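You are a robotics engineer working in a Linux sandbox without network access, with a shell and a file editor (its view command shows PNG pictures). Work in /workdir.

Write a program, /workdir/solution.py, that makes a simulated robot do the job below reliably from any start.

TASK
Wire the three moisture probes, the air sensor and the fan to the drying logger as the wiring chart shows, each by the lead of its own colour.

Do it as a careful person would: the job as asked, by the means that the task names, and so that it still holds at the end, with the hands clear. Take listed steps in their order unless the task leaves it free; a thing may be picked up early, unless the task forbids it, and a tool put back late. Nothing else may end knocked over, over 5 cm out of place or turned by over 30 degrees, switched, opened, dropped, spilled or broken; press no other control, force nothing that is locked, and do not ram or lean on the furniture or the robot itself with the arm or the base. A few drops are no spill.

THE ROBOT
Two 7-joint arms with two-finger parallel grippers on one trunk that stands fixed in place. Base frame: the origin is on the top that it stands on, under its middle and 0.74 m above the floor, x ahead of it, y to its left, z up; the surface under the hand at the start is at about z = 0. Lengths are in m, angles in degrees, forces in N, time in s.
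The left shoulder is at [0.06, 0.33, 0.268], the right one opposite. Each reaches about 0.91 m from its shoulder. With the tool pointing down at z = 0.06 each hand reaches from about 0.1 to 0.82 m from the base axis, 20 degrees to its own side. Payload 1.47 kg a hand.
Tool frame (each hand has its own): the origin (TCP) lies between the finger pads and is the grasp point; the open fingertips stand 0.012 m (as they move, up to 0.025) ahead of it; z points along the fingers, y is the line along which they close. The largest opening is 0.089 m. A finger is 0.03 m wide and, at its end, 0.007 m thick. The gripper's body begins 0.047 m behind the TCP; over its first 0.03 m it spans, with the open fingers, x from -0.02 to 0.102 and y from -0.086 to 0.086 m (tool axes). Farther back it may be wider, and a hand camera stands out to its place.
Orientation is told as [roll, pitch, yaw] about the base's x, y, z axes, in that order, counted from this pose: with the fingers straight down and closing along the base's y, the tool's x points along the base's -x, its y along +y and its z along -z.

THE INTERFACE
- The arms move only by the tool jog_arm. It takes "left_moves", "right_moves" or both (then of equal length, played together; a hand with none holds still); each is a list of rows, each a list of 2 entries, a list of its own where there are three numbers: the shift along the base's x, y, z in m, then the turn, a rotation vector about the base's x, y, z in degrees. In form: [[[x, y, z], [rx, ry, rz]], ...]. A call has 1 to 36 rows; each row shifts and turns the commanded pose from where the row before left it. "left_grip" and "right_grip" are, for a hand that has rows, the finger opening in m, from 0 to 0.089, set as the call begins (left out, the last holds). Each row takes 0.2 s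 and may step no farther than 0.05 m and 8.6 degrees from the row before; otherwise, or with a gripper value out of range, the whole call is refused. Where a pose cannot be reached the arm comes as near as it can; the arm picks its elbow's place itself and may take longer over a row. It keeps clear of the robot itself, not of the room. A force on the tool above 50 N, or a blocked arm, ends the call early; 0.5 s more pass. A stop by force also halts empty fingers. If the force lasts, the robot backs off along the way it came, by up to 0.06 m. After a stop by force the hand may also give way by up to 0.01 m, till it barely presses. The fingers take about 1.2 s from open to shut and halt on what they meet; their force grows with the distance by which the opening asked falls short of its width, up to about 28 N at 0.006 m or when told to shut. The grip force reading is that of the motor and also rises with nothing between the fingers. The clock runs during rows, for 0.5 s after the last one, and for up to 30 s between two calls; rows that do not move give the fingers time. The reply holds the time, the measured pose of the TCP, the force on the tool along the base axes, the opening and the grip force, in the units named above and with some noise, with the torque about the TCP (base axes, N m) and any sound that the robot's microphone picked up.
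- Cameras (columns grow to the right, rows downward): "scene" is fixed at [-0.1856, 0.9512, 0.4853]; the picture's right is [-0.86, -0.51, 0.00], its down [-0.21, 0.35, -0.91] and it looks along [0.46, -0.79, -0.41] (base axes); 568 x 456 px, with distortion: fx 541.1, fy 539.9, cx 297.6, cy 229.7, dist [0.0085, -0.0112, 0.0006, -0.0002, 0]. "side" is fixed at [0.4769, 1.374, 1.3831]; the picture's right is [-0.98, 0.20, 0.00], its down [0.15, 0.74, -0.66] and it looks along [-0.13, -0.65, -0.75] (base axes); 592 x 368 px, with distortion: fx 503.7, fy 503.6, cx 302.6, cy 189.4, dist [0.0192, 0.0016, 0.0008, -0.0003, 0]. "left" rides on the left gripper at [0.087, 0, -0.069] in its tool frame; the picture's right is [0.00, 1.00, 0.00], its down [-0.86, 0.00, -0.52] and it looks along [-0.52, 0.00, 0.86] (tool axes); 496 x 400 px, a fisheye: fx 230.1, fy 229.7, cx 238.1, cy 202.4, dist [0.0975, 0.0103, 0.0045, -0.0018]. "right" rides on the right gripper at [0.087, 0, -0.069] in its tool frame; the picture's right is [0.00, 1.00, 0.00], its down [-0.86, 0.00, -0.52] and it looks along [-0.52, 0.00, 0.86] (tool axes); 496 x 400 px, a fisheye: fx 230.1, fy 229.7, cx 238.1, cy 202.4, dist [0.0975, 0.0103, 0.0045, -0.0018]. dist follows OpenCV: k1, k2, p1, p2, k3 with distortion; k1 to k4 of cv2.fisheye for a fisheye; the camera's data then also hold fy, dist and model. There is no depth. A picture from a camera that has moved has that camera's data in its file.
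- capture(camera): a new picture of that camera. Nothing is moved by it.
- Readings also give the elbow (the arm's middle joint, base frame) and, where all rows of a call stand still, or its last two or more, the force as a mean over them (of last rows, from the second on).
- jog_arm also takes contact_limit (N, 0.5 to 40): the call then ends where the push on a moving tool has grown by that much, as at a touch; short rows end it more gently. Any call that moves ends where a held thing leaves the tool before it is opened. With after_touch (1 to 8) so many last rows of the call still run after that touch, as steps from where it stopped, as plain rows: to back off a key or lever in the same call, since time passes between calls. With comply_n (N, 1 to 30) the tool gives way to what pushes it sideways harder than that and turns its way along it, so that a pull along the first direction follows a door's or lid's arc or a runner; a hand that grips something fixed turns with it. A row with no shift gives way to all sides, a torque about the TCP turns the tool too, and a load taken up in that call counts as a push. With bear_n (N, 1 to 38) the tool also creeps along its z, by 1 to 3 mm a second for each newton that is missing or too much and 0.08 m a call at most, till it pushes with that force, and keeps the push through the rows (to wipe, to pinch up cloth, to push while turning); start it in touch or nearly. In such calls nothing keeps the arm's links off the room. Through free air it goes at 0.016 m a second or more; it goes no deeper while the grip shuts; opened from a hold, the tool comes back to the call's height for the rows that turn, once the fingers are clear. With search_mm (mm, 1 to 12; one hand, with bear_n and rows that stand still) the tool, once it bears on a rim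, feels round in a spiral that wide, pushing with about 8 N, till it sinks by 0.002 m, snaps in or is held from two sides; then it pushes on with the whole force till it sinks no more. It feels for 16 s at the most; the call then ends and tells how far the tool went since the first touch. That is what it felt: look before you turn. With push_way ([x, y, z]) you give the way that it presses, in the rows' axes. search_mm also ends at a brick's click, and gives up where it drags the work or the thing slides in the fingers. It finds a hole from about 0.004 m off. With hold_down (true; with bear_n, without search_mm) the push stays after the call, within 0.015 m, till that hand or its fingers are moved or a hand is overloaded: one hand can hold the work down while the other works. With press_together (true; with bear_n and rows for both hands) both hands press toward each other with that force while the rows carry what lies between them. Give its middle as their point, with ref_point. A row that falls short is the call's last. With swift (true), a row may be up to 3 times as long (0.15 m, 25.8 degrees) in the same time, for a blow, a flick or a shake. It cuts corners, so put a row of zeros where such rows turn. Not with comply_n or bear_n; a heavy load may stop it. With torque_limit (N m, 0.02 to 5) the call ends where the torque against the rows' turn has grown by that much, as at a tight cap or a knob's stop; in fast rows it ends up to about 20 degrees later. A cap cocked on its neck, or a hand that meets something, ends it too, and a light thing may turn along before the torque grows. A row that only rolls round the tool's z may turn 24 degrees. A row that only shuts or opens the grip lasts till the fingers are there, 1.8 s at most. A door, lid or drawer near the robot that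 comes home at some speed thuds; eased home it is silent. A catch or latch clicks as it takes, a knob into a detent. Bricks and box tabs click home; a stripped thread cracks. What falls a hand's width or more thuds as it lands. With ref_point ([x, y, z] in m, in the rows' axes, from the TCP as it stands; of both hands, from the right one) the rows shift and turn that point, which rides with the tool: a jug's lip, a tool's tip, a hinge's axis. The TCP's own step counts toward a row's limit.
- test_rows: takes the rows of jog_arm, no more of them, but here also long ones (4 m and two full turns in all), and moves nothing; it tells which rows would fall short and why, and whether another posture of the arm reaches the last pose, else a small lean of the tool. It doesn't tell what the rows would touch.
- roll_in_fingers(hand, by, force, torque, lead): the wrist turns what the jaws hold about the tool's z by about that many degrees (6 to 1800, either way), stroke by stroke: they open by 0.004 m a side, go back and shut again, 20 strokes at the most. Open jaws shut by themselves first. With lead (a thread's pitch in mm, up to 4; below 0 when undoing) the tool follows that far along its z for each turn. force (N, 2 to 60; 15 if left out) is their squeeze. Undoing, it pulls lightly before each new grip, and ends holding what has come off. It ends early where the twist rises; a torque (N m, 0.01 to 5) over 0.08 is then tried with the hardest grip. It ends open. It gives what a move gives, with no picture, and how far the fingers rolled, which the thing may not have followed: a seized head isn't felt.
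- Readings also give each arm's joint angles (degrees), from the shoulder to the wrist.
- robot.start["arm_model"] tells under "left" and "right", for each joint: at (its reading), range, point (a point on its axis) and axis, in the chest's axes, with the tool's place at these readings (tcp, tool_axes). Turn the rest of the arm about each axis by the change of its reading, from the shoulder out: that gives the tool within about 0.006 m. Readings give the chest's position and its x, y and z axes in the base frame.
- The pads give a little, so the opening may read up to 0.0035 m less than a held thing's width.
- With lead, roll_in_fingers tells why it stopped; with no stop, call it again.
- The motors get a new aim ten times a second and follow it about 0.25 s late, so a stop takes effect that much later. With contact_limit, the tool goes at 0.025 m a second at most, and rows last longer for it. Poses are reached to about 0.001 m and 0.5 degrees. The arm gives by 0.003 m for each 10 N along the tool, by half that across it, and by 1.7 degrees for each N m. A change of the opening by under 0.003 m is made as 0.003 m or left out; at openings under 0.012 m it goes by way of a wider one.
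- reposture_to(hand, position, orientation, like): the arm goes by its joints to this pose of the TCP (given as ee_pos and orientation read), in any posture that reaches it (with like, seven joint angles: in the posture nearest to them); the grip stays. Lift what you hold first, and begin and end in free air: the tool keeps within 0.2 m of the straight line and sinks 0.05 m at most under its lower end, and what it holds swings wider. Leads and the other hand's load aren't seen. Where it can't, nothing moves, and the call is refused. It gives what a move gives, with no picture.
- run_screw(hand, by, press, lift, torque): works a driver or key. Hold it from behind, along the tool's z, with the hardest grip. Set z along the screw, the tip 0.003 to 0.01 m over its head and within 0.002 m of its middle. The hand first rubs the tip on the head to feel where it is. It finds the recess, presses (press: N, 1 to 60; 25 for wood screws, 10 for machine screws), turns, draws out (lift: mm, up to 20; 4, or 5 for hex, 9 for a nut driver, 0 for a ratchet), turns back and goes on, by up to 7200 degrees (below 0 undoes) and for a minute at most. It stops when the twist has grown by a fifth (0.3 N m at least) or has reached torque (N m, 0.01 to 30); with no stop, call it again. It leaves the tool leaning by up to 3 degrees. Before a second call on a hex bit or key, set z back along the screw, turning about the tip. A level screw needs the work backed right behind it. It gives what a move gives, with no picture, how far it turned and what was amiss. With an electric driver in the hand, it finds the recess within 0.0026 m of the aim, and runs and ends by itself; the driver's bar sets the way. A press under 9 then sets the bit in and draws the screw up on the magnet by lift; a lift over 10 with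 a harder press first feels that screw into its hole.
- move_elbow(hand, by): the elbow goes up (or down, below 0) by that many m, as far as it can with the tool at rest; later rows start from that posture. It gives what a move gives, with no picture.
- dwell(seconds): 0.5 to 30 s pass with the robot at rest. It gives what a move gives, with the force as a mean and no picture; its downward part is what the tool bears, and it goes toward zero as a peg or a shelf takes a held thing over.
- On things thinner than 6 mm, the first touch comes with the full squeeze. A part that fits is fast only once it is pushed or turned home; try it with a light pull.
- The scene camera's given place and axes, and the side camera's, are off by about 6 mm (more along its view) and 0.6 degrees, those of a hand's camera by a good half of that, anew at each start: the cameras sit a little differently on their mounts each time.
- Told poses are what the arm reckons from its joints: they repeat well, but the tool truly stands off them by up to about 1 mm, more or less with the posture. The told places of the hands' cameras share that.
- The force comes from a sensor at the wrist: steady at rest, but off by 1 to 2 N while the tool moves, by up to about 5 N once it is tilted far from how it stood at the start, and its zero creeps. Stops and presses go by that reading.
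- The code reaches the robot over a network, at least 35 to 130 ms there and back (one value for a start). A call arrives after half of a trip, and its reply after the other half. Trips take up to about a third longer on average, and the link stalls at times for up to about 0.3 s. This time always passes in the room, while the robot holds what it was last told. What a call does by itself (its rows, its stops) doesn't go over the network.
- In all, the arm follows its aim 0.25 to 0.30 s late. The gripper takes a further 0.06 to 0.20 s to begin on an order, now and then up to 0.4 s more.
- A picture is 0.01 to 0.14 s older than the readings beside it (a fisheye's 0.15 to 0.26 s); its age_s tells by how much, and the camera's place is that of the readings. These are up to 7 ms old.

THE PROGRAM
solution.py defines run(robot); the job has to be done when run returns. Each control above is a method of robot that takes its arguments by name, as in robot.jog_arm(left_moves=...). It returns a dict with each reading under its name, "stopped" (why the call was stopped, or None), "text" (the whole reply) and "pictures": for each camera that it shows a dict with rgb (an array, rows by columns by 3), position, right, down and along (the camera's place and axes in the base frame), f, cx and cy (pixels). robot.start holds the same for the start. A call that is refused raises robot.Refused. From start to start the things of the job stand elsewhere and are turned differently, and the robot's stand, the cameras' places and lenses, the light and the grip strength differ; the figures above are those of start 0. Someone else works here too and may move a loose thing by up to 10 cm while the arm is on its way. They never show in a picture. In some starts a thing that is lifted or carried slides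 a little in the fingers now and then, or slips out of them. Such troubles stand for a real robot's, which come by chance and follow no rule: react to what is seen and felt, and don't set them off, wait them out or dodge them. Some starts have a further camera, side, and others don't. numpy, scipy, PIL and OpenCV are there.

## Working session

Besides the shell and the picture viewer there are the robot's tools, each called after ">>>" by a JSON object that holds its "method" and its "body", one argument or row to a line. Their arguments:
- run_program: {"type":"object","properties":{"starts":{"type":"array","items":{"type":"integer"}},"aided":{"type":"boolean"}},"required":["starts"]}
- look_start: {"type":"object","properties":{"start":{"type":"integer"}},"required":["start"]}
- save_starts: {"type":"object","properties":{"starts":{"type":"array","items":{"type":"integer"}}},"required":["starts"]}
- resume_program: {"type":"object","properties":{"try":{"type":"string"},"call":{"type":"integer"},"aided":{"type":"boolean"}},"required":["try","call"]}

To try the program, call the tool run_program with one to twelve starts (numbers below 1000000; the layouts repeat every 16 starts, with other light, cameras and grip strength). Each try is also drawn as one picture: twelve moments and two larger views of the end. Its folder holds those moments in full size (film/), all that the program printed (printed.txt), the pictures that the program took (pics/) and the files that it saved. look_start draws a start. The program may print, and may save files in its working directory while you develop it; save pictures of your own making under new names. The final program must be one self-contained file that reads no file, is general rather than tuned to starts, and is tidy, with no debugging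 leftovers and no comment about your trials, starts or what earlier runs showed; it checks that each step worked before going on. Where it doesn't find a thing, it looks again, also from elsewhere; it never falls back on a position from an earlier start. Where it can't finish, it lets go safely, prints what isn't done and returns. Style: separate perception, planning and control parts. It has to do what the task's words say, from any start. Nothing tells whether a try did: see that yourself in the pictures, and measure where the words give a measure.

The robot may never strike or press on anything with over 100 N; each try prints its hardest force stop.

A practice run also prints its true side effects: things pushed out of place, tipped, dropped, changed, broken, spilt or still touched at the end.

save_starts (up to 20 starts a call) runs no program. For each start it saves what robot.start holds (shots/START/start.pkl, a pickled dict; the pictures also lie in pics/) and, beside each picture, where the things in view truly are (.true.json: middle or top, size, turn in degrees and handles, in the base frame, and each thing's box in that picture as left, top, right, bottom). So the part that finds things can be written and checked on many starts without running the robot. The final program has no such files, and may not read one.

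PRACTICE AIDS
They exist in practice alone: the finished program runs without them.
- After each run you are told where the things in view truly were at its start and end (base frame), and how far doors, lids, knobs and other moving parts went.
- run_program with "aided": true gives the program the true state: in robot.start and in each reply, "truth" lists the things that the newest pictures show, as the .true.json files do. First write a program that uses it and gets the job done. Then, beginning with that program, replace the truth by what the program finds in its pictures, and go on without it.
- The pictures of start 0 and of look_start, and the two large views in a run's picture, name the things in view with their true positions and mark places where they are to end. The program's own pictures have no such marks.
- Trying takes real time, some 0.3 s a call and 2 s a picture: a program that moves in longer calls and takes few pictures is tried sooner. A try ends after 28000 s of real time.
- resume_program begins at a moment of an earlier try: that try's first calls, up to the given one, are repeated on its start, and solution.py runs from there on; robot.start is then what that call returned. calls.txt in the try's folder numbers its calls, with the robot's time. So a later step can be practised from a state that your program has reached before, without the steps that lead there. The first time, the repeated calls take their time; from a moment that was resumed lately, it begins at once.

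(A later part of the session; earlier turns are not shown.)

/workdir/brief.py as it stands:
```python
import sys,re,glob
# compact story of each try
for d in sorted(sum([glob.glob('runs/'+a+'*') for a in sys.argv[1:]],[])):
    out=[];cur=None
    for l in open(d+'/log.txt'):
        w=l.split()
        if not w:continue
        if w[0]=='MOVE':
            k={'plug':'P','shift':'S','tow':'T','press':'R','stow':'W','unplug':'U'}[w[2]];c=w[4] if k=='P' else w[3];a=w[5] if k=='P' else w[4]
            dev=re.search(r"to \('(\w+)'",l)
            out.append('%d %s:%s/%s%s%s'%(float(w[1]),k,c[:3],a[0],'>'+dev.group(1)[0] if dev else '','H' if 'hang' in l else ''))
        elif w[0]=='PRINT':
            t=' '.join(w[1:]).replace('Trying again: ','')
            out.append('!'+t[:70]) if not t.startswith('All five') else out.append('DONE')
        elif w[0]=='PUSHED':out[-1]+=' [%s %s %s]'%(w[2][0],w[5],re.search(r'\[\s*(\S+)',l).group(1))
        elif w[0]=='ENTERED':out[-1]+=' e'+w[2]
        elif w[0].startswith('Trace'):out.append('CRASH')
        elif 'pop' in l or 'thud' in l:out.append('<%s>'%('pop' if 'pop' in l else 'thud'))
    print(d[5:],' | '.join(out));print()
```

```bash
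cd /workdir && cat short.sh; grep -n "^MOVE\|^PRINT\|stopped" runs/044_start1040/log.txt | cut -c1-220 | head -120
```

```text
python3 brief.py "$@" | sed -E 's/something lies under (the )?fingers at (the )?/under /g; s/the //g; s/ plug//g; s/was held up: [^|]*/SNAG /g; s/is not held squarely./unsq/g; s/is not where it was seen./notthere/g; s/did not find its socket./NOSOCK/g; s/reposture_to was refused[^|]*/REFUSED /g; s/ e[0-9.]+ \[T [^]]*\]/ ok/g; s/ e[0-9.]+ \[F [^]]*\] \[T [^]]*\]/ okR/g; s/ \| !/!/g; s/ +\|/|/g; s/\| /|/g'
173:MOVE 179.5 stow red left lean 0.0 at [0.3011 0.2632 0.026 ] to None hang [0.3603 0.6801 0.68  ]
192:    jog l 205.9 [0.3032, 0.2632, 0.0254] [-0.2, 0.3, -2.0] F [-0.5, -0.2, 1.1] w 0.0264 [-26, -18, 52, 171, 36, 25, 169] {'contact_limit': 3.0} stopped in row 7 (left hand): the force on the tool changed by as much a
225:    jog l 291.2 [0.3166, 0.7701, 0.0261] [0.1, -0.3, -0.1] F [-0.3, -0.2, 0.8] w 0.0144 [-36, 28, -24, 119, 19, 36, 107] {'contact_limit': 3.0} stopped in row 7 (left hand): the force on the tool changed by as much a
271:MOVE 333.9 tow yellow right lean 0.0 at [ 0.3399 -0.1779  0.0255] to None  [ 0.22   -0.1098  0.04  ]
284:    jog r 356.2 [0.3401, -0.1783, 0.0288] [0.4, 0.1, -0.1] F [0.0, 0.3, 0.8] w 0.0261 [32, -2, -3, 160, 1, 22, -152] {'contact_limit': 3.0} stopped in row 5 (right hand): the force on the tool changed by as much as w
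292:PRINT Trying again: the right fingers closed to 0.0 mm.
333:MOVE 399.4 tow yellow left lean 0.0 at [ 0.304  -0.1348  0.0255] to None  [ 0.22   -0.1298  0.04  ]
344:    jog l 414.6 [0.3047, -0.1351, 0.025] [0.0, 0.0, -6.2] F [0.0, 0.1, 0.7] w 0.0261 [70, 28, -8, 116, 6, 36, -128] {'contact_limit': 3.0} stopped in row 7 (left hand): the force on the tool changed by as much as was
398:MOVE 476.6 plug in yellow left lean 0.0 at [ 0.3309 -0.1306  0.026 ] to ('logger', array([0.4   , 0.2001, 0.0451])) hang [0.32   0.0601 0.68  ]
418:    jog l 504.4 [0.3335, -0.13, 0.0288] [-0.2, 0.5, 23.8] F [0.0, -0.4, 2.2] w 0.0261 [55, 29, 4, 113, -3, 38, -95] {'contact_limit': 3.0} stopped in row 6 (left hand): the force on the tool changed by as much as was
425:PRINT Trying again: the yellow plug is not held squarely.
436:    jog l 539.7 [0.2757, 0.06, 0.0297] [0.0, -0.1, -0.1] F [-0.7, 0.3, 1.3] w 0.0144 [51, 2, 0, 155, 0, 24, -129] {'contact_limit': 3.0} stopped in row 5 (left hand): the force on the tool changed by as much as was a
479:MOVE 577.6 plug in yellow left lean 0.0 at [0.277  0.0623 0.026 ] to ('yellow', array([0.4002, 0.3901, 0.045 ])) hang [0.3401 0.1101 0.68  ]
499:    jog l 605.4 [0.2791, 0.0618, 0.0295] [0.5, 0.1, 2.3] F [0.1, 0.1, 1.8] w 0.0255 [60, 2, -9, 154, 0, 24, -127] {'contact_limit': 3.0} stopped in row 5 (left hand): the force on the tool changed by as much as was a
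506:PRINT Trying again: the yellow plug is not held squarely.
507:    jog l 614.0 [0.2789, 0.0621, 0.0349] [0.3, 0.0, 2.0] F [-0.2, 0.6, 0.4] w 0.0027 [60, 1, -9, 154, 0, 25, -127] {'contact_limit': 5.0} stopped in row 1 (left hand): the force on the tool passed its limit at 50 N (
519:    jog l 631.8 [0.2768, -0.0707, 0.0298] [-0.1, -0.1, -0.2] F [0.2, 0.0, 1.6] w 0.0027 [64, 18, -2, 132, 1, 30, -120] {'contact_limit': 3.0} stopped in row 5 (left hand): the force on the tool changed by as much as 
562:MOVE 668.9 plug in yellow left lean 0.0 at [ 0.2723 -0.041   0.026 ] to ('logger', array([0.4   , 0.2001, 0.0451])) hang [0.32   0.0601 0.68  ]
582:    jog l 696.2 [0.2744, -0.0383, 0.0252] [0.0, 0.0, 21.9] F [0.1, -0.2, 1.0] w 0.0261 [48, 14, 12, 138, -6, 28, -94] {'contact_limit': 3.0} stopped in row 7 (left hand): the force on the tool changed by as much as w
615:    jog l 772.9 [0.3577, 0.1996, 0.0633] [-0.1, -0.1, 0.0] F [0.4, 1.1, 0.3] w 0.0141 [54, -10, -32, 158, -10, 31, -149] {'contact_limit': 4.0} stopped in row 15 (left hand): the force on the tool changed by as much 
739:MOVE 876.2 plug in yellow left lean 0.0 at [0.2473 0.0687 0.026 ] to ('yellow', array([0.4002, 0.3901, 0.045 ]))  [0.3312 0.3901 0.0637]
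759:    jog l 904.9 [0.2502, 0.0673, 0.0253] [0.0, -0.1, -21.7] F [-0.2, -0.2, 0.3] w 0.0255 [55, -1, -1, 159, 0, 22, -147] {'contact_limit': 3.0} stopped in row 7 (left hand): the force on the tool changed by as much as
901:MOVE 1046.3 plug in black left lean 0.0 at [0.2321 0.1162 0.026 ] to ('logger', array([0.4001, 0.1122, 0.045 ])) hang [ 0.32   -0.0399  0.68  ]
921:    jog l 1074.1 [0.2336, 0.1154, 0.025] [0.1, -0.1, -0.3] F [0.0, 0.3, 0.9] w 0.0261 [65, -9, -15, 168, -7, 21, -124] {'contact_limit': 3.0} stopped in row 7 (left hand): the force on the tool changed by as much as 
954:    jog l 1152.6 [0.3754, 0.1124, 0.0636] [0.2, 0.1, -0.1] F [-0.3, -0.4, -0.7] w 0.0144 [45, 2, -10, 146, 0, 32, -146] {'contact_limit': 4.0} stopped in row 12 (left hand): the force on the tool changed by as much a
1050:MOVE 1234.2 plug in black right lean 22.0 at [ 0.2574 -0.0222  0.0298] to ('black', array([ 0.4   , -0.12  ,  0.0448]))  [ 0.3433 -0.12    0.0674]
1065:    jog r 1255.3 [0.2584, -0.0209, 0.0293] [-0.2, -21.7, -10.0] F [-0.4, -1.2, 0.1] w 0.0261 [63, 5, 0, 151, -52, 27, -60] {'contact_limit': 3.0} stopped in row 7 (right hand): the force on the tool changed by as mu
1082:    jog r 1278.2 [0.3661, -0.1201, 0.0671] [0.3, -22.0, -0.1] F [0.0, -0.2, -1.4] w 0.0144 [46, -6, -14, 158, -58, 15, -92] {'contact_limit': 4.0} stopped in row 11 (right hand): the force on the tool changed by as 
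1139:    jog r 1319.8 [0.3431, -0.12, 0.0621] [-0.5, -21.8, 0.4] F [-1.6, -0.4, -0.2] w 0.006 [46, -7, -11, 161, -60, 16, -89] {'contact_limit': 4.0} stopped in row 10 (right hand): the force on the tool changed by as mu
1228:MOVE 1392.0 plug in black left lean 22.0 at [ 0.3707 -0.1245  0.0298] to ('black', array([ 0.4   , -0.12  ,  0.0448]))  [ 0.3433 -0.12    0.0674]
1237:PRINT Trying again: the black plug is not where it was seen.
1280:MOVE 1435.2 plug in black right lean 22.0 at [ 0.3717 -0.125   0.0298] to ('black', array([ 0.4   , -0.12  ,  0.0448]))  [ 0.3433 -0.12    0.0674]
1291:PRINT Trying again: the black plug is not where it was seen.
1336:MOVE 1491.4 unplug black left lean 0.0 at [0.3811 0.1122 0.0638] to ('logger', array([0.4001, 0.1122, 0.045 ]))  [0.246  0.0002 0.026 ]
1358:    jog l 1532.4 [0.2451, 0.0003, 0.029] [0.1, 0.0, 0.0] F [0.0, 0.4, 0.7] w 0.0144 [67, 7, -6, 148, 2, 25, -120] {'contact_limit': 3.0} stopped in row 5 (left hand): the force on the tool changed by as much as was 
1403:MOVE 1571.8 plug in black right lean 0.0 at [0.247  0.0013 0.026 ] to ('logger', array([0.4001, 0.1122, 0.045 ])) hang [ 0.32   -0.1199  0.68  ]
1418:    jog r 1593.9 [0.2466, 0.0029, 0.0292] [-0.2, 0.0, -0.1] F [-1.6, -0.6, 1.6] w 0.0255 [74, 8, -13, 147, 4, 26, -122] {'contact_limit': 3.0} stopped in row 5 (right hand): the force on the tool changed by as much 
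1425:PRINT Trying again: the black plug is not held squarely.
1432:    jog r 1610.8 [0.2666, 0.0694, 0.03] [0.3, 0.2, 0.3] F [-1.5, -0.8, 0.1] w 0.0144 [73, 17, -10, 133, 7, 30, -123] {'contact_limit': 3.0} stopped in row 4 (right hand): the force on the tool changed by as much as 
1478:MOVE 1652.3 plug in black left lean 0.0 at [0.266 0.069 0.026] to ('logger', array([0.4001, 0.1122, 0.045 ])) hang [ 0.32   -0.0399  0.68  ]
1490:    jog l 1666.7 [0.2671, 0.0696, 0.0252] [0.0, 0.0, 1.7] F [0.4, 0.1, 0.7] w 0.0261 [58, 1, -6, 157, 0, 22, -127] {'contact_limit': 3.0} stopped in row 7 (left hand): the force on the tool changed by as much as was
1503:    jog l 1695.6 [0.2636, 0.0685, 0.5926] [-0.3, -46.6, 0.2] F [1.4, -1.2, -4.8] w 0.0144 [51, -34, 18, 101, -32, 91, -119] {'contact_limit': 5.0} stopped in row 4 (left hand): the force on the tool changed by as mu
1507:PRINT Trying again: the left hand was held up.
1508:    jog l 1698.7 [0.2646, 0.0678, 0.5897] [0.2, -14.9, 0.1] F [2.0, -2.1, -7.0] w 0.0144 [49, -14, 10, 71, -12, 115, -127] {'contact_limit': 5.0} stopped in row 6 (left hand): the force on the tool changed by as muc
1510:    jog l 1703.0 [0.263, 0.0681, 0.5061] [0.0, -13.0, 0.2] F [0.1, 0.1, -0.1] w 0.0141 [49, -25, 7, 96, -8, 101, -126] {'contact_limit': 3.0} stopped in row 3 (left hand): the force on the tool changed by as much as
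1514:    jog l 1724.4 [0.2632, 0.0688, 0.0268] [-0.2, 0.2, 0.2] F [0.3, 0.4, 1.2] w 0.0141 [51, 0, 1, 158, 1, 22, -128] {'contact_limit': 3.0} stopped in row 7 (left hand): the force on the tool changed by as much as was
1559:MOVE 1763.4 shift black left lean 0.0 at [0.2641 0.0714 0.026 ] to None  [0.2661 0.1402 0.026 ]
1579:    jog l 1791.2 [0.264, 0.0715, 0.0252] [0.0, -0.4, -3.9] F [0.2, 0.2, 0.9] w 0.0255 [51, 0, 1, 158, -1, 22, -132] {'contact_limit': 3.0} stopped in row 6 (left hand): the force on the tool changed by as much as wa
1592:    jog l 1808.6 [0.2663, 0.1405, 0.0263] [-0.1, 0.2, -0.3] F [0.2, 0.5, 1.1] w 0.0141 [47, -8, -5, 167, -1, 21, -137] {'contact_limit': 3.0} stopped in row 7 (left hand): the force on the tool changed by as much as
1642:MOVE 1859.1 plug in black right lean 0.0 at [0.2104 0.0523 0.026 ] to ('logger', array([0.4001, 0.1122, 0.045 ])) hang [ 0.32   -0.0399  0.68  ]
1657:    jog r 1880.8 [0.2104, 0.0527, 0.0256] [0.0, 0.0, -25.7] F [-1.6, -0.7, 0.9] w 0.0255 [29, 16, 38, 141, -20, 28, -71] {'contact_limit': 3.0} stopped in row 7 (right hand): the force on the tool changed by as much
1691:    jog r 1958.2 [0.3741, 0.1135, 0.0638] [-0.1, 0.0, -0.1] F [-2.2, -0.4, -0.7] w 0.0141 [50, 26, 5, 110, -3, 43, -123] {'contact_limit': 4.0} stopped in row 12 (right hand): the force on the tool changed by as muc
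1803:MOVE 2043.3 plug in black left lean 22.0 at [ 0.297  -0.0545  0.0298] to ('black', array([ 0.4   , -0.12  ,  0.0448]))  [ 0.3433 -0.12    0.0674]
1816:    jog l 2060.2 [0.2978, -0.0556, 0.029] [0.0, -21.9, -48.1] F [0.4, 0.4, 0.3] w 0.0261 [78, 15, -21, 149, -20, -5, -150] {'contact_limit': 3.0} stopped in row 7 (left hand): the force on the tool changed by as muc
1825:    jog l 2070.6 [0.3231, -0.0894, 0.1192] [0.1, -22.1, -20.3] F [0.9, 2.3, -0.7] w 0.0144 [76, 6, -16, 135, -31, 25, -113] {'contact_limit': 5.0} stopped in row 4 (left hand): the force on the tool changed by as mu
1831:    jog l 2074.6 [0.3357, -0.098, 0.1156] [1.0, -21.8, -9.9] F [0.7, 3.3, -0.9] w 0.0144 [77, 10, -15, 129, -30, 31, -104] {'contact_limit': 5.0} stopped in row 2 (left hand): the force on the tool changed by as muc
1835:    jog l 2077.1 [0.3374, -0.1008, 0.115] [1.1, -21.7, -8.5] F [0.8, 3.1, -0.8] w 0.0144 [76, 11, -15, 128, -29, 32, -103] {'contact_limit': 5.0} stopped in row 2 (left hand): the force on the tool changed by as muc
1839:    jog l 2079.6 [0.3372, -0.1019, 0.1158] [1.1, -22.0, -7.7] F [1.0, 4.2, -1.1] w 0.0144 [76, 11, -15, 128, -30, 33, -101] {'contact_limit': 5.0} stopped in row 2 (left hand): the force on the tool changed by as mu
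1843:PRINT Trying again: the left hand was held up.
1848:    jog l 2087.5 [0.3378, -0.1034, 0.0298] [-0.1, -22.0, -7.8] F [0.3, 1.3, 0.8] w 0.0144 [76, 23, -16, 128, -36, 19, -93] {'contact_limit': 3.0} stopped in row 7 (left hand): the force on the tool changed by as muc
1895:MOVE 2127.7 shift black right lean 14.0 at [ 0.3374 -0.1015  0.0289] to None  [ 0.2604 -0.0698  0.0289]
1910:    jog r 2149.7 [0.3388, -0.1003, 0.0339] [0.1, -14.0, 2.2] F [-1.9, -1.1, 2.6] w 0.0261 [37, 1, 1, 158, -40, 12, -106] {'contact_limit': 3.0} stopped in row 5 (right hand): the force on the tool changed by as much
1918:PRINT Trying again: the right fingers closed to 6.9 mm.
1962:MOVE 2200.4 shift black right lean 14.0 at [ 0.337  -0.0802  0.0289] to None  [ 0.2604 -0.0498  0.0289]
1983:    jog r 2231.0 [0.3368, -0.0804, 0.0285] [0.0, -14.0, 8.3] F [-2.1, -1.1, 0.4] w 0.0261 [40, 4, -1, 156, -41, 11, -109] {'contact_limit': 3.0} stopped in row 6 (right hand): the force on the tool changed by as muc
1996:    jog r 2248.4 [0.2597, -0.0494, 0.0307] [0.0, -13.9, 0.1] F [-2.2, -0.9, 0.5] w 0.0144 [40, 0, 15, 158, -40, 18, -87] {'contact_limit': 3.0} stopped in row 6 (right hand): the force on the tool changed by as much
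2043:MOVE 2290.2 plug in black right lean 22.0 at [ 0.2513 -0.0501  0.0298] to ('black', array([ 0.4   , -0.12  ,  0.0448]))  [ 0.3433 -0.12    0.0674]
2064:    jog r 2320.5 [0.2533, -0.0496, 0.0292] [-0.1, -22.1, 5.9] F [-1.7, -1.3, 0.5] w 0.0261 [59, 0, -3, 159, -68, 18, -64] {'contact_limit': 3.0} stopped in row 7 (right hand): the force on the tool changed by as muc
2081:    jog r 2342.7 [0.3662, -0.1203, 0.0674] [-0.1, -22.2, -0.1] F [-2.7, -0.5, -0.6] w 0.0141 [48, -6, -15, 158, -59, 16, -92] {'contact_limit': 4.0} stopped in row 11 (right hand): the force on the tool changed by a
2181:MOVE 2417.3 plug in white left lean 0.0 at [0.3047 0.4302 0.026 ] to ('logger', array([0.4   , 0.1562, 0.0451])) hang [0.31   0.0201 0.68  ]
2194:    jog l 2435.8 [0.3076, 0.4317, 0.0251] [0.0, 0.0, 5.9] F [0.5, 0.2, 0.8] w 0.0255 [47, -45, -85, 164, -70, 49, -149] {'contact_limit': 3.0} stopped in row 7 (left hand): the force on the tool changed by as much a
2350:MOVE 2623.0 plug in white left lean 14.0 at [0.2525 0.0352 0.0289] to ('white', array([0.4001, 0.0001, 0.0449]))  [0.3255 0.0001 0.0665]
2370:    jog l 2649.9 [0.2555, 0.0346, 0.0297] [0.4, -14.0, 7.9] F [0.1, 0.4, 1.6] w 0.0255 [56, 2, 3, 155, -38, 22, -79] {'contact_limit': 3.0} stopped in row 6 (left hand): the force on the tool changed by as much as w
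2452:    jog l 2722.7 [0.3462, -0.0003, 0.0633] [0.1, -14.1, 0.3] F [-0.7, 0.3, 0.8] w 0.0072 [52, 7, -1, 142, -27, 24, -104] {'contact_limit': 4.0} stopped in row 23 (left hand): the force on the tool changed by as much
2524:MOVE 2779.0 plug in blue left lean 0.0 at [0.2408 0.5943 0.026 ] to ('blue', array([0.4003, 0.4851, 0.045 ])) hang [0.3403 0.6201 0.68  ]
2543:    jog l 2803.8 [0.2435, 0.5941, 0.0252] [-0.1, 0.0, 5.9] F [0.3, 0.0, 0.6] w 0.0261 [-73, -1, 18, 159, 1, 22, 130] {'contact_limit': 3.0} stopped in row 7 (left hand): the force on the tool changed by as much as w
2574:    jog l 2877.3 [0.3561, 0.4853, 0.0632] [0.0, 0.0, -0.3] F [0.4, -0.3, 0.6] w 0.0144 [-67, -9, 41, 156, 11, 31, 144] {'contact_limit': 4.0} stopped in row 13 (left hand): the force on the tool changed by as much a
2693:MOVE 2967.4 plug in blue left lean 0.0 at [0.2739 0.6144 0.026 ] to ('logger', array([0.4002, 0.288 , 0.045 ]))  [0.3312 0.2881 0.0637]
2710:    jog l 2988.8 [0.2753, 0.614, 0.0253] [0.1, 0.0, -10.0] F [0.2, 0.0, 0.7] w 0.0261 [-46, 4, -6, 153, 1, 23, 116] {'contact_limit': 3.0} stopped in row 7 (left hand): the force on the tool changed by as much as wa
2857:MOVE 3133.6 plug in red left lean 0.0 at [0.301  0.6864 0.026 ] to ('red', array([0.4003, 0.5801, 0.0451])) hang [0.3103 0.7101 0.68  ]
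2874:    jog l 3155.1 [0.3019, 0.6885, 0.0254] [-0.3, -0.1, 34.1] F [0.3, -0.2, 0.9] w 0.0261 [-56, 15, 0, 137, 0, 28, 158] {'contact_limit': 3.0} stopped in row 7 (left hand): the force on the tool changed by as much as
2905:    jog l 3228.0 [0.3553, 0.58, 0.0637] [0.1, 0.0, 0.2] F [0.1, -0.7, 0.8] w 0.0144 [-49, 2, 8, 146, -1, 32, 141] {'contact_limit': 4.0} stopped in row 12 (left hand): the force on the tool changed by as much as was
3027:MOVE 3319.6 plug in red left lean 0.0 at [0.2494 0.7003 0.026 ] to ('logger', array([0.4   , 0.244 , 0.0451]))  [0.331  0.2441 0.0639]
3045:    jog l 3341.7 [0.2519, 0.7023, 0.0252] [0.1, -0.1, 5.9] F [0.2, -0.2, 0.9] w 0.0255 [-66, 13, 3, 140, -1, 27, 124] {'contact_limit': 3.0} stopped in row 7 (left hand): the force on the tool changed by as much as 
3205:PRINT All five leads are plugged in as the chart shows.
```

```bash
cd /workdir && sed -n 410,440p runs/044_start1040/log.txt | cut -c1-420; echo ......; sed -n 495,522p runs/044_start1040/log.txt | cut -c1-520
```

```text
    jog l 497.2 [0.3304, -0.1304, 0.1198] [0.2, -0.3, 26.1] F [0.12, -0.14, 0.22] w 0.0261 [56, 19, 4, 111, -2, 50, -93]   
AIM [ 330.9 -130.6  120. ] [ 0.  0. 26.] POSE [ 330.4 -130.4  119.8] [ 0.2 -0.3 26.1] F [ 0.1 -0.1  0.2] T [0.01 0.   0.  ] 0.0261 0.0
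LOOK 40 left 497.2 [ 0.3304 -0.1304  0.1198]
CLOSE yellow [ 0.3365 -0.1274  0.0073] 24.0 0.95 1
    jog l 498.7 [0.3332, -0.1292, 0.12] [-0.3, 0.5, 23.8] F [-0.1, 0.02, 0.29] w 0.0261 [55, 19, 4, 111, -1, 50, -96]   
AIM [ 332.8 -129.   120. ] [ 0.  0. 24.] POSE [ 333.2 -129.2  120. ] [-0.3  0.5 23.8] F [-0.1  0.   0.3] T [0.02 0.   0.  ] 0.0261 0.1
    jog l 502.8 [0.3334, -0.1294, 0.0342] [-0.3, 0.5, 23.9] F [-0.1, 0.0, 1.2] w 0.0261 [55, 28, 4, 114, -3, 38, -95] {'contact_limit': 3.0}  
AIM [ 332.8 -129.    34. ] [ 0.  0. 24.] POSE [ 333.4 -129.4   34.2] [-0.3  0.5 23.9] F [-0.1  0.   1.2] T [0.03 0.01 0.01] 0.0261 0.0
    jog l 504.4 [0.3335, -0.13, 0.0288] [-0.2, 0.5, 23.8] F [0.0, -0.4, 2.2] w 0.0261 [55, 29, 4, 113, -3, 38, -95] {'contact_limit': 3.0} stopped in row 6 (left hand): the force on the tool changed by as much as was asked; the commanded pose now li 
AIM [ 333.5 -130.    28.8] [-0.2  0.5 23.8] POSE [ 333.5 -130.    28.8] [-0.2  0.5 23.8] F [ 0.  -0.4  2.2] T [0.06 0.02 0.  ] 0.0261 0.5
    jog l 505.5 [0.3333, -0.1293, 0.0299] [-0.3, 0.5, 23.8] F [0.2, -0.1, 0.9] w 0.0261 [55, 29, 4, 114, -3, 38, -95]   
AIM [ 333.5 -130.    29.8] [-0.2  0.5 23.8] POSE [ 333.3 -129.3   29.9] [-0.3  0.5 23.8] F [ 0.2 -0.1  0.9] T [ 0.01  0.04 -0.01] 0.0261 0.2
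    jog l 511.9 [0.3332, -0.1294, 0.0302] [-0.3, 0.6, 23.7] F [-0.66, -0.96, 1.64] w 0.0144 [55, 29, 5, 114, -3, 38, -96] {'left_grip': 0.0}  
AIM [ 333.5 -130.    29.8] [-0.2  0.5 23.8] POSE [ 333.2 -129.4   30.2] [-0.3  0.6 23.7] F [-0.7 -1.   1.6] T [-0.01  0.06 -0.08] 0.0144 27.1
TAKEN 3.9 0.0144
PRINT Trying again: the yellow plug is not held squarely.
    jog l 517.6 [0.3329, -0.1295, 0.1538] [-0.4, 0.6, 23.7] F [-1.5, -1.4, 0.2] w 0.0144 [53, 16, 7, 109, -2, 54, -96] {'contact_limit': 5.0}  
AIM [ 333.5 -130.   153.3] [-0.2  0.5 23.8] POSE [ 332.9 -129.5  153.8] [-0.4  0.6 23.7] F [-1.5 -1.4  0.2] T [ 0.    0.03 -0.1 ] 0.0144 28.1
    jog l 524.0 [0.3104, -0.0528, 0.2197] [-0.3, 0.1, 14.2] F [-1.2, -1.0, -0.1] w 0.0144 [50, -2, 7, 120, 0, 61, -109] {'contact_limit': 5.0}  
AIM [310.5 -53.9 220. ] [-0.1  0.3 14.3] POSE [310.4 -52.8 219.7] [-0.3  0.1 14.2] F [-1.2 -1.  -0.1] T [-0.04  0.06 -0.1 ] 0.0144 27.9
    jog l 530.8 [0.2757, 0.0607, 0.186] [-0.1, -0.1, -0.1] F [-1.7, -0.5, 0.1] w 0.0144 [52, -22, 0, 146, 0, 56, -129] {'contact_limit': 5.0}  
AIM [276.   60.2 186.7] [ 0.  0. -0.] POSE [275.7  60.7 186. ] [-0.1 -0.1 -0.1] F [-1.7 -0.5  0.1] T [-0.01  0.05 -0.09] 0.0144 27.9
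    jog l 534.1 [0.2757, 0.0609, 0.1195] [-0.1, -0.1, -0.1] F [-0.1, 0.2, 0.2] w 0.0144 [51, -14, 0, 152, 0, 43, -129] {'contact_limit': 5.0}  
AIM [276.   60.2 120. ] [ 0.  0. -0.] POSE [275.7  60.9 119.5] [-0.1 -0.1 -0.1] F [-0.1  0.2  0.2] T [-0.02  0.05 -0.09] 0.0144 28.3
    jog l 538.1 [0.2756, 0.0608, 0.0336] [-0.1, -0.1, -0.1] F [-0.1, 0.2, 0.4] w 0.0144 [51, 1, 0, 155, 0, 24, -129] {'contact_limit': 3.0}  
AIM [276.   60.2  34. ] [ 0.  0. -0.] POSE [275.6  60.8  33.6] [-0.1 -0.1 -0.1] F [-0.1  0.2  0.4] T [ 0.    0.03 -0.08] 0.0144 27.7
    jog l 539.7 [0.2757, 0.06, 0.0297] [0.0, -0.1, -0.1] F [-0.7, 0.3, 1.3] w 0.0144 [51, 2, 0, 155, 0, 24, -129] {'contact_limit': 3.0} stopped in row 5 (left hand): the force on the tool changed by as much as was asked; the commanded pose now li 
AIM [275.7  60.   29.7] [-0.  -0.1 -0.1] POSE [275.7  60.   29.7] [-0.  -0.1 -0.1] F [-0.7  0.3  1.3] T [ 0.    0.09 -0.08] 0.0144 28.1
    jog l 540.7 [0.2761, 0.0614, 0.0306] [-0.1, -0.1, -0.1] F [-0.4, 0.2, 0.4] w 0.0144 [51, 1, 0, 155, 0, 24, -129]   
AIM [275.7  60.   30.7] [-0.  -0.1 -0.1] POSE [276.1  61.4  30.6] [-0.1 -0.1 -0.1] F [-0.4  0.2  0.4] T [-0.02  0.01 -0.08] 0.0144 27.3
    jog l 541.8 [0.2756, 0.0622, 0.0305] [-0.1, -0.1, -0.1] F [-0.2, 0.0, 0.4] w 0.0141 [51, 1, 0, 155, 0, 24, -129]   
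......
    jog l 599.8 [0.2786, 0.0619, 0.1198] [0.5, 0.1, 2.3] F [-0.2, -0.14, 0.44] w 0.0255 [60, -14, -9, 151, -3, 44, -124]   
AIM [279.  62. 120.] [0. 0. 2.] POSE [278.6  61.9 119.8] [0.5 0.1 2.3] F [-0.2 -0.1  0.4] T [0.02 0.   0.  ] 0.0255 0.1
    jog l 603.9 [0.2786, 0.0625, 0.0341] [0.5, 0.1, 2.3] F [0.0, 0.0, 0.6] w 0.0255 [60, 1, -9, 154, 0, 25, -127] {'contact_limit': 3.0}  
AIM [279.  62.  34.] [0. 0. 2.] POSE [278.6  62.5  34.1] [0.5 0.1 2.3] F [0.  0.  0.6] T [0.01 0.   0.  ] 0.0255 0.0
    jog l 605.4 [0.2791, 0.0618, 0.0295] [0.5, 0.1, 2.3] F [0.1, 0.1, 1.8] w 0.0255 [60, 2, -9, 154, 0, 24, -127] {'contact_limit': 3.0} stopped in row 5 (left hand): the force on the tool changed by as much as was asked; the commanded pose now li 
AIM [279.1  61.8  29.5] [0.5 0.1 2.3] POSE [279.1  61.8  29.5] [0.5 0.1 2.3] F [0.1 0.1 1.8] T [ 0.02  0.01 -0.01] 0.0255 0.0
    jog l 606.4 [0.2792, 0.0619, 0.0303] [0.5, 0.1, 2.3] F [0.0, 0.2, 0.7] w 0.0255 [60, 2, -9, 154, 0, 24, -127]   
AIM [279.1  61.8  30.5] [0.5 0.1 2.3] POSE [279.2  61.9  30.3] [0.5 0.1 2.3] F [0.  0.2 0.7] T [ 0.01  0.01 -0.01] 0.0255 0.3
    jog l 612.8 [0.2791, 0.0617, 0.0312] [0.4, 0.1, 1.9] F [0.23, -0.4, 2.57] w 0.0147 [60, 2, -9, 154, 0, 25, -128] {'left_grip': 0.0}  
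AIM [279.1  61.8  30.5] [0.5 0.1 2.3] POSE [279.1  61.7  31.2] [0.4 0.1 1.9] F [ 0.2 -0.4  2.6] T [-0.02  0.02 -0.24] 0.0147 28.5
TAKEN 4.3 0.0147
PRINT Trying again: the yellow plug is not held squarely.
    jog l 614.0 [0.2789, 0.0621, 0.0349] [0.3, 0.0, 2.0] F [-0.2, 0.6, 0.4] w 0.0027 [60, 1, -9, 154, 0, 25, -127] {'contact_limit': 5.0} stopped in row 1 (left hand): the force on the tool passed its limit at 50 N (the readings are from after the  
AIM [278.9  62.1  34.9] [0.3 0.  2. ] POSE [278.9  62.1  34.9] [0.3 0.  2. ] F [-0.2  0.6  0.4] T [-0.07 -0.02  0.  ] 0.0027 27.5
    jog l 615.2 [0.279, 0.0618, 0.0351] [0.3, 0.0, 1.9] F [-0.01, 0.1, 0.43] w 0.0027 [60, 1, -9, 154, 0, 25, -127]   
AIM [278.9  62.1  34.9] [0.3 0.  2. ] POSE [279.   61.8  35.1] [0.3 0.  1.9] F [-0.   0.1  0.4] T [ 0.    0.01 -0.01] 0.0027 27.7
    jog l 619.4 [0.2791, 0.0606, 0.1198] [0.3, -0.1, 1.9] F [-0.1, 0.1, 0.1] w 0.0027 [59, -14, -8, 151, -3, 43, -125] {'contact_limit': 5.0}  
AIM [279.1  61.8 120. ] [0.5 0.1 2.3] POSE [279.1  60.6 119.8] [ 0.3 -0.1  1.9] F [-0.1  0.1  0.1] T [-0.01 -0.01  0.  ] 0.0027 27.5
    jog l 625.3 [0.2753, -0.0701, 0.1198] [-0.1, -0.2, -0.1] F [-0.1, 0.1, 0.1] w 0.0027 [63, 6, -1, 130, 0, 45, -118] {'contact_limit': 5.0}  
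AIM [276.  -69.8 120. ] [ 0.  0. -0.] POSE [275.3 -70.1 119.8] [-0.1 -0.2 -0.1] F [-0.1  0.1  0.1] T [-0.01  0.    0.  ] 0.0027 27.8
    jog l 626.1 [0.2755, -0.0699, 0.12] [-0.1, -0.2, -0.1] F [-0.05, 0.14, 0.19] w 0.0027 [63, 6, -1, 130, 0, 45, -118] {'contact_limit': 5.0}  
AIM [276.  -69.8 120. ] [ 0.  0. -0.] POSE [275.5 -69.9 120. ] [-0.1 -0.2 -0.1] F [-0.   0.1  0.2] T [-0.02  0.    0.  ] 0.0027 27.5
    jog l 630.2 [0.2754, -0.0705, 0.034] [-0.1, -0.1, -0.1] F [0.0, 0.1, 0.8] w 0.0027 [64, 17, -3, 132, 1, 31, -120] {'contact_limit': 3.0}  
AIM [276.  -69.8  34. ] [ 0.  0. -0.] POSE [275.4 -70.5  34. ] [-0.1 -0.1 -0.1] F [0.  0.1 0.8] T [0.   0.02 0.  ] 0.0027 28.3
    jog l 631.8 [0.2768, -0.0707, 0.0298] [-0.1, -0.1, -0.2] F [0.2, 0.0, 1.6] w 0.0027 [64, 18, -2, 132, 1, 30, -120] {'contact_limit': 3.0} stopped in row 5 (left hand): the force on the tool changed by as much as was asked; the commanded pose now li 
AIM [276.8 -70.7  29.8] [-0.1 -0.1 -0.2] POSE [276.8 -70.7  29.8] [-0.1 -0.1 -0.2] F [0.2 0.  1.6] T [-0.02 -0.01  0.  ] 0.0027 28.1
    jog l 632.8 [0.2757, -0.0708, 0.0306] [-0.1, -0.1, -0.2] F [0.0, 0.0, 0.5] w 0.0027 [64, 17, -2, 132, 1, 31, -120]   
AIM [276.8 -70.7  30.8] [-0.1 -0.1 -0.2] POSE [275.7 -70.8  30.6] [-0.1 -0.1 -0.2] F [0.  0.  0.5] T [0.02 0.01 0.  ] 0.0027 27.9
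```

```bash
cd /workdir && wc -l src/*.py && cat src/arm.py
```

```text
  339 src/arm.py
   67 src/dev.py
   17 src/head.py
  243 src/job.py
  180 src/kinem.py
  308 src/plan.py
  172 src/see1.py
  120 src/see2.py
  133 src/see3.py
  121 src/see4.py
 1700 total


# ----------------------------------------------------------------------------
# Control: the arms
# ----------------------------------------------------------------------------
STILL = [[0.0, 0.0, 0.0], [0.0, 0.0, 0.0]]
FULLY_OPEN = 0.089
PLUG_WIDTHS, CABLE_WIDTHS = (0.012, 0.0156), (0.0015, 0.006)


class Setback(Exception):
    """A step did not work; the job looks again and goes on from what it finds."""


class Snag(Setback):
    """What the hand carries is caught on something."""


class Rig:
    """The link to the robot: keeps the newest readings and the sounds heard."""

    def __init__(self, robot):
        self.robot, self.reading, self.sounds = robot, robot.start, []

    def call(self, control, **arguments):
        try:
            self.reading = getattr(self.robot, control)(**arguments)
        except self.robot.Refused as refusal:
            raise Setback(f"{control} was refused: {refusal}") from refusal
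        self.sounds += [line for line in self.reading["text"].splitlines() if line.startswith("heard")]
        return self.reading["stopped"]


class Arm:
    def __init__(self, rig, side):
        self.rig, self.side = rig, side
        self.chain = Chain(rig.robot.start, side)
        self.outward = np.sign(self.chain.shoulder[1])
        self.mount = np.zeros(6)
        self.aim = self.pose

    def read(self, name):
        return np.array(self.rig.reading[f"{self.side}_{name}"], float)

    @property
    def pose(self):
        return Pose(self.read("ee_pos"), from_angles(*self.read("orientation")))

    @property
    def joints(self):
        return np.radians(self.read("joint angles"))

    @property
    def width(self):
        return float(self.read("width"))

    @property
    def holds_something(self):
        return CABLE_WIDTHS[0] < self.width < OPENING - 0.002

    @property
    def force(self):
        return self.read("mean force" if f"{self.side}_mean force" in self.rig.reading else "force")

    @property
    def shortfall(self):
        return np.linalg.norm(self.pose.p - self.aim.p)

    def jog(self, *corners, grip=None, rest=0, limit=None, step=0.04):
        """Straight legs through the corners, then `rest` still rows. Tells whether a touch ended it."""
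        poses = [self.aim] + subdivide([self.aim, *corners], step)
        rows = [[(b.p - a.p).tolist(), turn_between(a.R, b.R).tolist()] for a, b in zip(poses, poses[1:])]
        rows += [STILL] * rest
        options = {} if limit is None else {"contact_limit": limit}
        if grip is not None:
            options[f"{self.side}_grip"] = grip
        for first in range(0, len(rows), 36):
            if self.rig.call("jog_arm", **{f"{self.side}_moves": rows[first:first + 36]}, **options):
                self.aim = self.pose
                return True
        self.aim = poses[-1]
        return False

    def reposture(self, pose, joints):
        stopped = self.rig.call("reposture_to", hand=self.side, position=pose.p.tolist(),
                                orientation=to_angles(pose.R).tolist(), like=np.degrees(joints).tolist())
        self.aim = self.pose if stopped else pose
        if stopped:
            raise Setback(f"the {self.side} arm was stopped: {stopped}")

    def swing(self, pose, joints, halvings=2):
        """To a quite different posture, high in free air; by way of the postures in between where it is too far at once."""
        try:
            self.reposture(pose, joints)
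        except Setback:
            between = (self.joints + joints) / 2
            (p,), (R,), _, _ = self.chain.forward(between[None])
            if not halvings or self.rig.reading["stopped"] or p[2] < 0.3 or p[0] > 0.55:
                raise
            self.swing(Pose(p, R), between, halvings - 1)
            self.swing(pose, joints, halvings - 1)

    def glide(self, poses, run):
        """Along planned poses by the joints, in as few strides as keep the tool on the path."""
        here = 0
        while here < len(poses) - 1:
            for there in range(len(poses) - 1, here, -1):
                passed = self.chain.forward(np.linspace(run[here], run[there], there - here + 1))[0]
                if np.abs(passed - [pose.p for pose in poses[here:there + 1]]).max() < 0.015:
                    break
            try:
                self.reposture(poses[there], run[there])
            except Setback:
                if self.rig.reading["stopped"] or self.jog(*poses[here + 1:there + 1]):
                    raise
                self.check_arrival(0.02)
            here = there

    def feel_along(self, poses, limit):
        """Through the poses, and on past any touch that leaves no force behind."""
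        free = self.force
        for _ in range(3):
            if not self.jog(*poses, limit=limit):
                return
            self.jog(rest=3)
            if np.linalg.norm(self.force - free) > 0.6 * limit:
                break
            poses = poses[np.argmin([np.linalg.norm(pose.p - self.aim.p) for pose in poses]):]
        raise Snag(f"the {self.side} hand was held up")

    def creep(self, corners, limit):
        """Through the corners with something in the fingers, slowly and feeling for a snag."""
        poses = [self.aim] + subdivide([self.aim, *corners])
        run = self.chain.track(poses, self.joints[None])[0]
        for here in range(0, len(poses) - 1, 4):
            there = min(here + 4, len(poses) - 1)
            self.feel_along(poses[here + 1:there + 1], limit)
            if not self.holds_something:
                raise Setback(f"the {self.side} hand lost its hold")
            if run is not None and (np.abs(self.joints - run[there]).max() > 0.35 or self.shortfall > 0.004):
                with suppress(Setback):
                    self.reposture(poses[there], run[there])
            self.check_arrival(0.02)

    def check_arrival(self, tolerance=0.004):
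        if self.shortfall > tolerance:
            self.aim = self.pose
            raise Setback(f"the {self.side} arm fell short")

    def settle(self, pose):
        """Exactly to a pose nearby in free air, and at rest."""
        self.aim = self.pose
        self.jog(pose, rest=3)
        self.check_arrival()

    def travel(self, pose, *onward):
        """Empty-handed over the devices to a pose, in a posture that can go on through the onward corners."""
        if self.aim.p[2] < TRAVEL_HEIGHT - 0.005:
            self.jog(self.aim.at_height(TRAVEL_HEIGHT))
        above = pose.raised_to(TRAVEL_HEIGHT)
        later = subdivide([above, pose, *onward], 0.06, 12.0)
        way = [self.aim] + subdivide(round_columns(self.aim, above))
        run, cost = self.chain.track(way + later, self.joints[None])
        if cost > 0.8:
            leave, arrive = (Pose(np.array([COLUMN_LANE, self.outward * max(0.0, self.outward * end.p[1]), 0.33]), end.R)
                             for end in (self.aim, above))
            fresh_way = [arrive] + subdivide([arrive, above])
            fresh_run, fresh_cost = self.chain.route(fresh_way + later)
            if fresh_cost < cost - 0.4:
                self.jog(leave)
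                self.swing(arrive, fresh_run[0])
                way, run = fresh_way, fresh_run
        if run is None:
            raise Setback(f"the {self.side} arm cannot get there")
        self.glide(way, run)
        self.jog(pose, rest=2)

    def touch_down(self, pose):
        """Down to where the fingertips meet the table under a grasp pose, and 1 mm up. Tells how much higher that is."""
        if not all(self.jog(pose.shifted(0.008 * UP), limit=3.0) for _ in range(3)):  # a cable gives way to a second push
            self.check_arrival()
            self.jog(pose.shifted(-0.005 * UP), limit=3.0, step=0.002)
        self.jog(self.aim.shifted(0.001 * UP), rest=1)
        return self.pose.p[2] - pose.p[2]

    def grip(self, narrowest, widest):
        self.jog(grip=0.0, rest=5)
        width = self.width
        if not narrowest < width < widest:
            self.jog(grip=OPENING, rest=4)
            raise Setback(f"the {self.side} fingers closed to {1000 * width:.1f} mm")

    def let_go(self):
        """Takes the load off, opens and rises."""
        self.jog(self.pose, rest=1)
        self.jog(grip=OPENING, rest=4)
        self.jog(self.aim.raised_to(HOVER))
        self.jog(self.aim.raised_to(TRAVEL_HEIGHT), grip=FULLY_OPEN, rest=2)


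# ----------------------------------------------------------------------------
# Control: a plug into its socket
# ----------------------------------------------------------------------------
POKES = [(0, 0), (0, 2), (0, -2), (0, 4), (2, 1), (-2, 1), (2, -1), (-2, -1), (0, -4), (0, 6)]  # mm left, up
ROCKING = (-4.0, -4.0, 12.0, 4.0, -8.0)  # degrees nose down, each from the last
SHORT_PIN = 0.015
FREE_DEPTH = 0.012  # a long pin gets this far in before it meets the socket's spring
ENTRY_PUSH, GRIP_PUSH = 15.0, 24.0  # N with the fingers on the body: to enter, and the most that they hold
FIRM_PUSH, HARDEST_PUSH = 34.0, 42.0  # N from behind the body


class Insertion:
    """Feels a plug into its socket and keeps the socket's state. `at_mouth` is the tool's pose with the pin's tip at the mouth."""

    def __init__(self, arm, row, socket, at_mouth):
        self.arm, self.row, self.socket, self.at_mouth = arm, row, socket, at_mouth
        self.pin = PIN_LENGTH[socket.lead]
        self.sounds_before = len(arm.rig.sounds)
        self.take_zero()

    def take_zero(self):
        self.zero_force, self.zero_torque = self.arm.force, self.arm.read("torque")

    @property
    def depth(self):
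        return (self.arm.pose.p - self.at_mouth.p) @ self.row.ahead

    @property
    def load(self):
        return (self.zero_force - self.arm.force) @ self.row.ahead

    @property
    def snapped(self):
        return any("snap" in sound for sound in self.arm.rig.sounds[self.sounds_before:])

    @property
    def wedged(self):
        """Whether a push that went no further ended between the device's face and the socket's spring."""
        return not self.snapped and 0.008 < self.depth < self.pin - 0.012

    def at_depth(self, depth):
        return self.arm.pose.shifted((depth - self.depth) * self.row.ahead)

    def enter(self):
        """Pokes round the expected place till the pin's tip goes in."""
        arm, ahead, short = self.arm, self.row.ahead, self.pin < SHORT_PIN
        for left, up in POKES:  # a long pin tends to sag in the fingers, a short one to point up
            spot = self.at_mouth.shifted((left * self.row.left + (-up if short else up) * UP) / 1000)
            if arm.jog(spot.shifted(-0.005 * ahead), limit=4.0, step=0.004, rest=3):
                break
            self.take_zero()
            arm.jog(spot.shifted(min(self.pin, FREE_DEPTH) * ahead), limit=4.0, step=0.001)
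            if arm.width < PLUG_WIDTHS[0]:
                break
            # A short pin meets the socket's spring at once. That gives way, which the device's face does not.
            entered = max(0.4 * self.pin, self.depth + 0.0015) if short else FREE_DEPTH
            self.work_in(ENTRY_PUSH, entered)
            if self.depth > entered or self.snapped:
                return
            arm.jog(self.at_depth(-0.005))
        arm.jog(self.at_depth(-STAND_OFF))
        raise Setback(f"the {self.socket.lead} plug did not find its socket")

    def push(self, most_force, most_depth):
        """Pushes straight in, giving way sideways, up to a limit or, once the plug has snapped, up to its stop."""
        arm, ahead, latched = self.arm, self.row.ahead, False
        arm.jog(rest=3)
        floor = arm.pose.p[2] - 0.0005 if self.pin < SHORT_PIN else -np.inf  # the arm sinks under load, which cocks a short pin
        for _ in range(60):
            if self.snapped and not latched:
                latched, most_force, most_depth = True, np.clip(self.load + 7.0, 20.0, 27.0), self.depth + 0.0025
            if self.load > most_force or self.depth > most_depth:
                return
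            pose, force = arm.pose, arm.force - self.zero_force
            sideways = force + self.load * ahead
            if sideways[2] < -3.0:  # the socket leads the pin down
                floor = min(floor, pose.p[2] - 0.0005)
            lever = pose.p - self.socket.mouth - 0.3 * self.pin * ahead
            moment = arm.read("torque") - self.zero_torque + np.cross(lever, force)
            turn = 1.5 * (moment - (moment @ ahead) * ahead) + 0.5 * turn_between(pose.R, self.at_mouth.R)
            advance = min(0.002, 0.0005 + 0.00025 * (most_force - self.load)) * (np.linalg.norm(sideways) < 1.5)
            shift = advance * ahead + 0.00035 * sideways + np.cross(np.radians(turn), lever) + max(0.0, floor - pose.p[2]) * UP
            if arm.jog(Pose(arm.aim.p + shift, turned(turn) @ arm.aim.R), rest=3):
                return

    def work_in(self, most_force, most_depth):
        """Pushes the held plug in. One that hangs askew in the fingers wedges, and is rocked straight."""
        self.push(most_force, most_depth)
        for tilt in ROCKING:
            if self.depth > most_depth or not self.wedged:
                return
            self.at_mouth = self.at_mouth.swung(self.socket.mouth, tilt * self.row.left)
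            self.arm.jog(self.arm.aim.swung(self.socket.mouth, tilt * self.row.left), limit=12.0, step=0.001)
            self.push(most_force, most_depth)

    def jammed(self, butting):
        return not self.snapped and self.load > GRIP_PUSH and self.depth < butting - 0.0005

    def raise_back(self, butting):
        """A short pin that is half in droops and jams. Raises the plug's back, under the push, till it goes in."""
        for _ in range(12):
            if not self.jammed(butting) or self.arm.pose.p[2] > self.at_mouth.p[2] + 0.005:
                return
            self.arm.jog(self.arm.aim.shifted(0.0007 * UP), rest=3)

    def push_from_behind(self):
        """With the fingers round the cable, pushes on the back of the plug's body."""
        arm, butting = self.arm, self.pin - BODY_LENGTH + FINGER_GAP
        arm.jog(grip=0.006, rest=6)
        self.take_zero()
        arm.jog(self.at_depth(butting), limit=4.0, step=0.0015)
        self.push(FIRM_PUSH, butting + 0.004)
        if self.pin < SHORT_PIN:
            self.raise_back(butting)
        if self.jammed(butting):
            self.push(HARDEST_PUSH, butting + 0.004)
        if self.snapped or (self.load > GRIP_PUSH and not self.jammed(butting)):
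            self.socket.state = "home"
        elif self.load < 4.0:
            self.socket.state = "empty"
        arm.jog(self.at_depth(self.depth - 0.002))

    def seat(self, behind):
        """The held plug from in front of the socket to home. `behind` stands for at_mouth where the grip is too weak for that."""
        arm = self.arm
        self.enter()
        self.work_in(GRIP_PUSH, self.pin + 0.0025)
        if self.wedged:
            arm.jog(self.at_depth(-STAND_OFF), step=0.002)
            raise Setback(f"the {self.socket.lead} plug wedged in its socket")
        self.socket.state = "home" if self.snapped else "partly"
        slid_in_fingers = self.depth > self.pin + FINGER_GAP - 0.0005
        arm.jog(arm.pose, rest=1)
        arm.jog(grip=OPENING, rest=4)
        if self.snapped and not slid_in_fingers:
            return
        self.at_mouth = behind
        arm.jog(self.at_depth(-BODY_LENGTH), behind.shifted(-BODY_LENGTH * self.row.ahead), limit=4.0)
        self.push_from_behind()
```

```bash
cd /workdir && ls runs/044_start1040; cat runs/044_start1040/printed.txt | tail -20; sed -n 507p runs/044_start1040/log.txt; grep -n "614\.\|613\." runs/044_start1040/calls.txt | cut -c1-600 | head
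```

```text
bench.pkl
calls.txt
film
film.png
log.txt
map01.png
map02.png
map03.png
map04.png
map05.png
map06.png
map07.png
map08.png
map09.png
map10.png
map11.png
map12.png
map13.png
map14.png
map15.png
map16.png
map17.png
map18.png
map19.png
map20.png
map21.png
map22.png
map23.png
map24.png
map25.png
map26.png
map27.png
pics
printed.txt
solution.py
    jog l 614.0 [0.2789, 0.0621, 0.0349] [0.3, 0.0, 2.0] F [-0.2, 0.6, 0.4] w 0.0027 [60, 1, -9, 154, 0, 25, -127] {'contact_limit': 5.0} stopped in row 1 (left hand): the force on the tool passed its limit at 50 N (the readings are from after the  
325:325 614.0 s jog_arm
841:841 1614.7 s jog_arm
1341:1341 2613.7 s reposture_to
1342:1342 2614.8 s reposture_to
```

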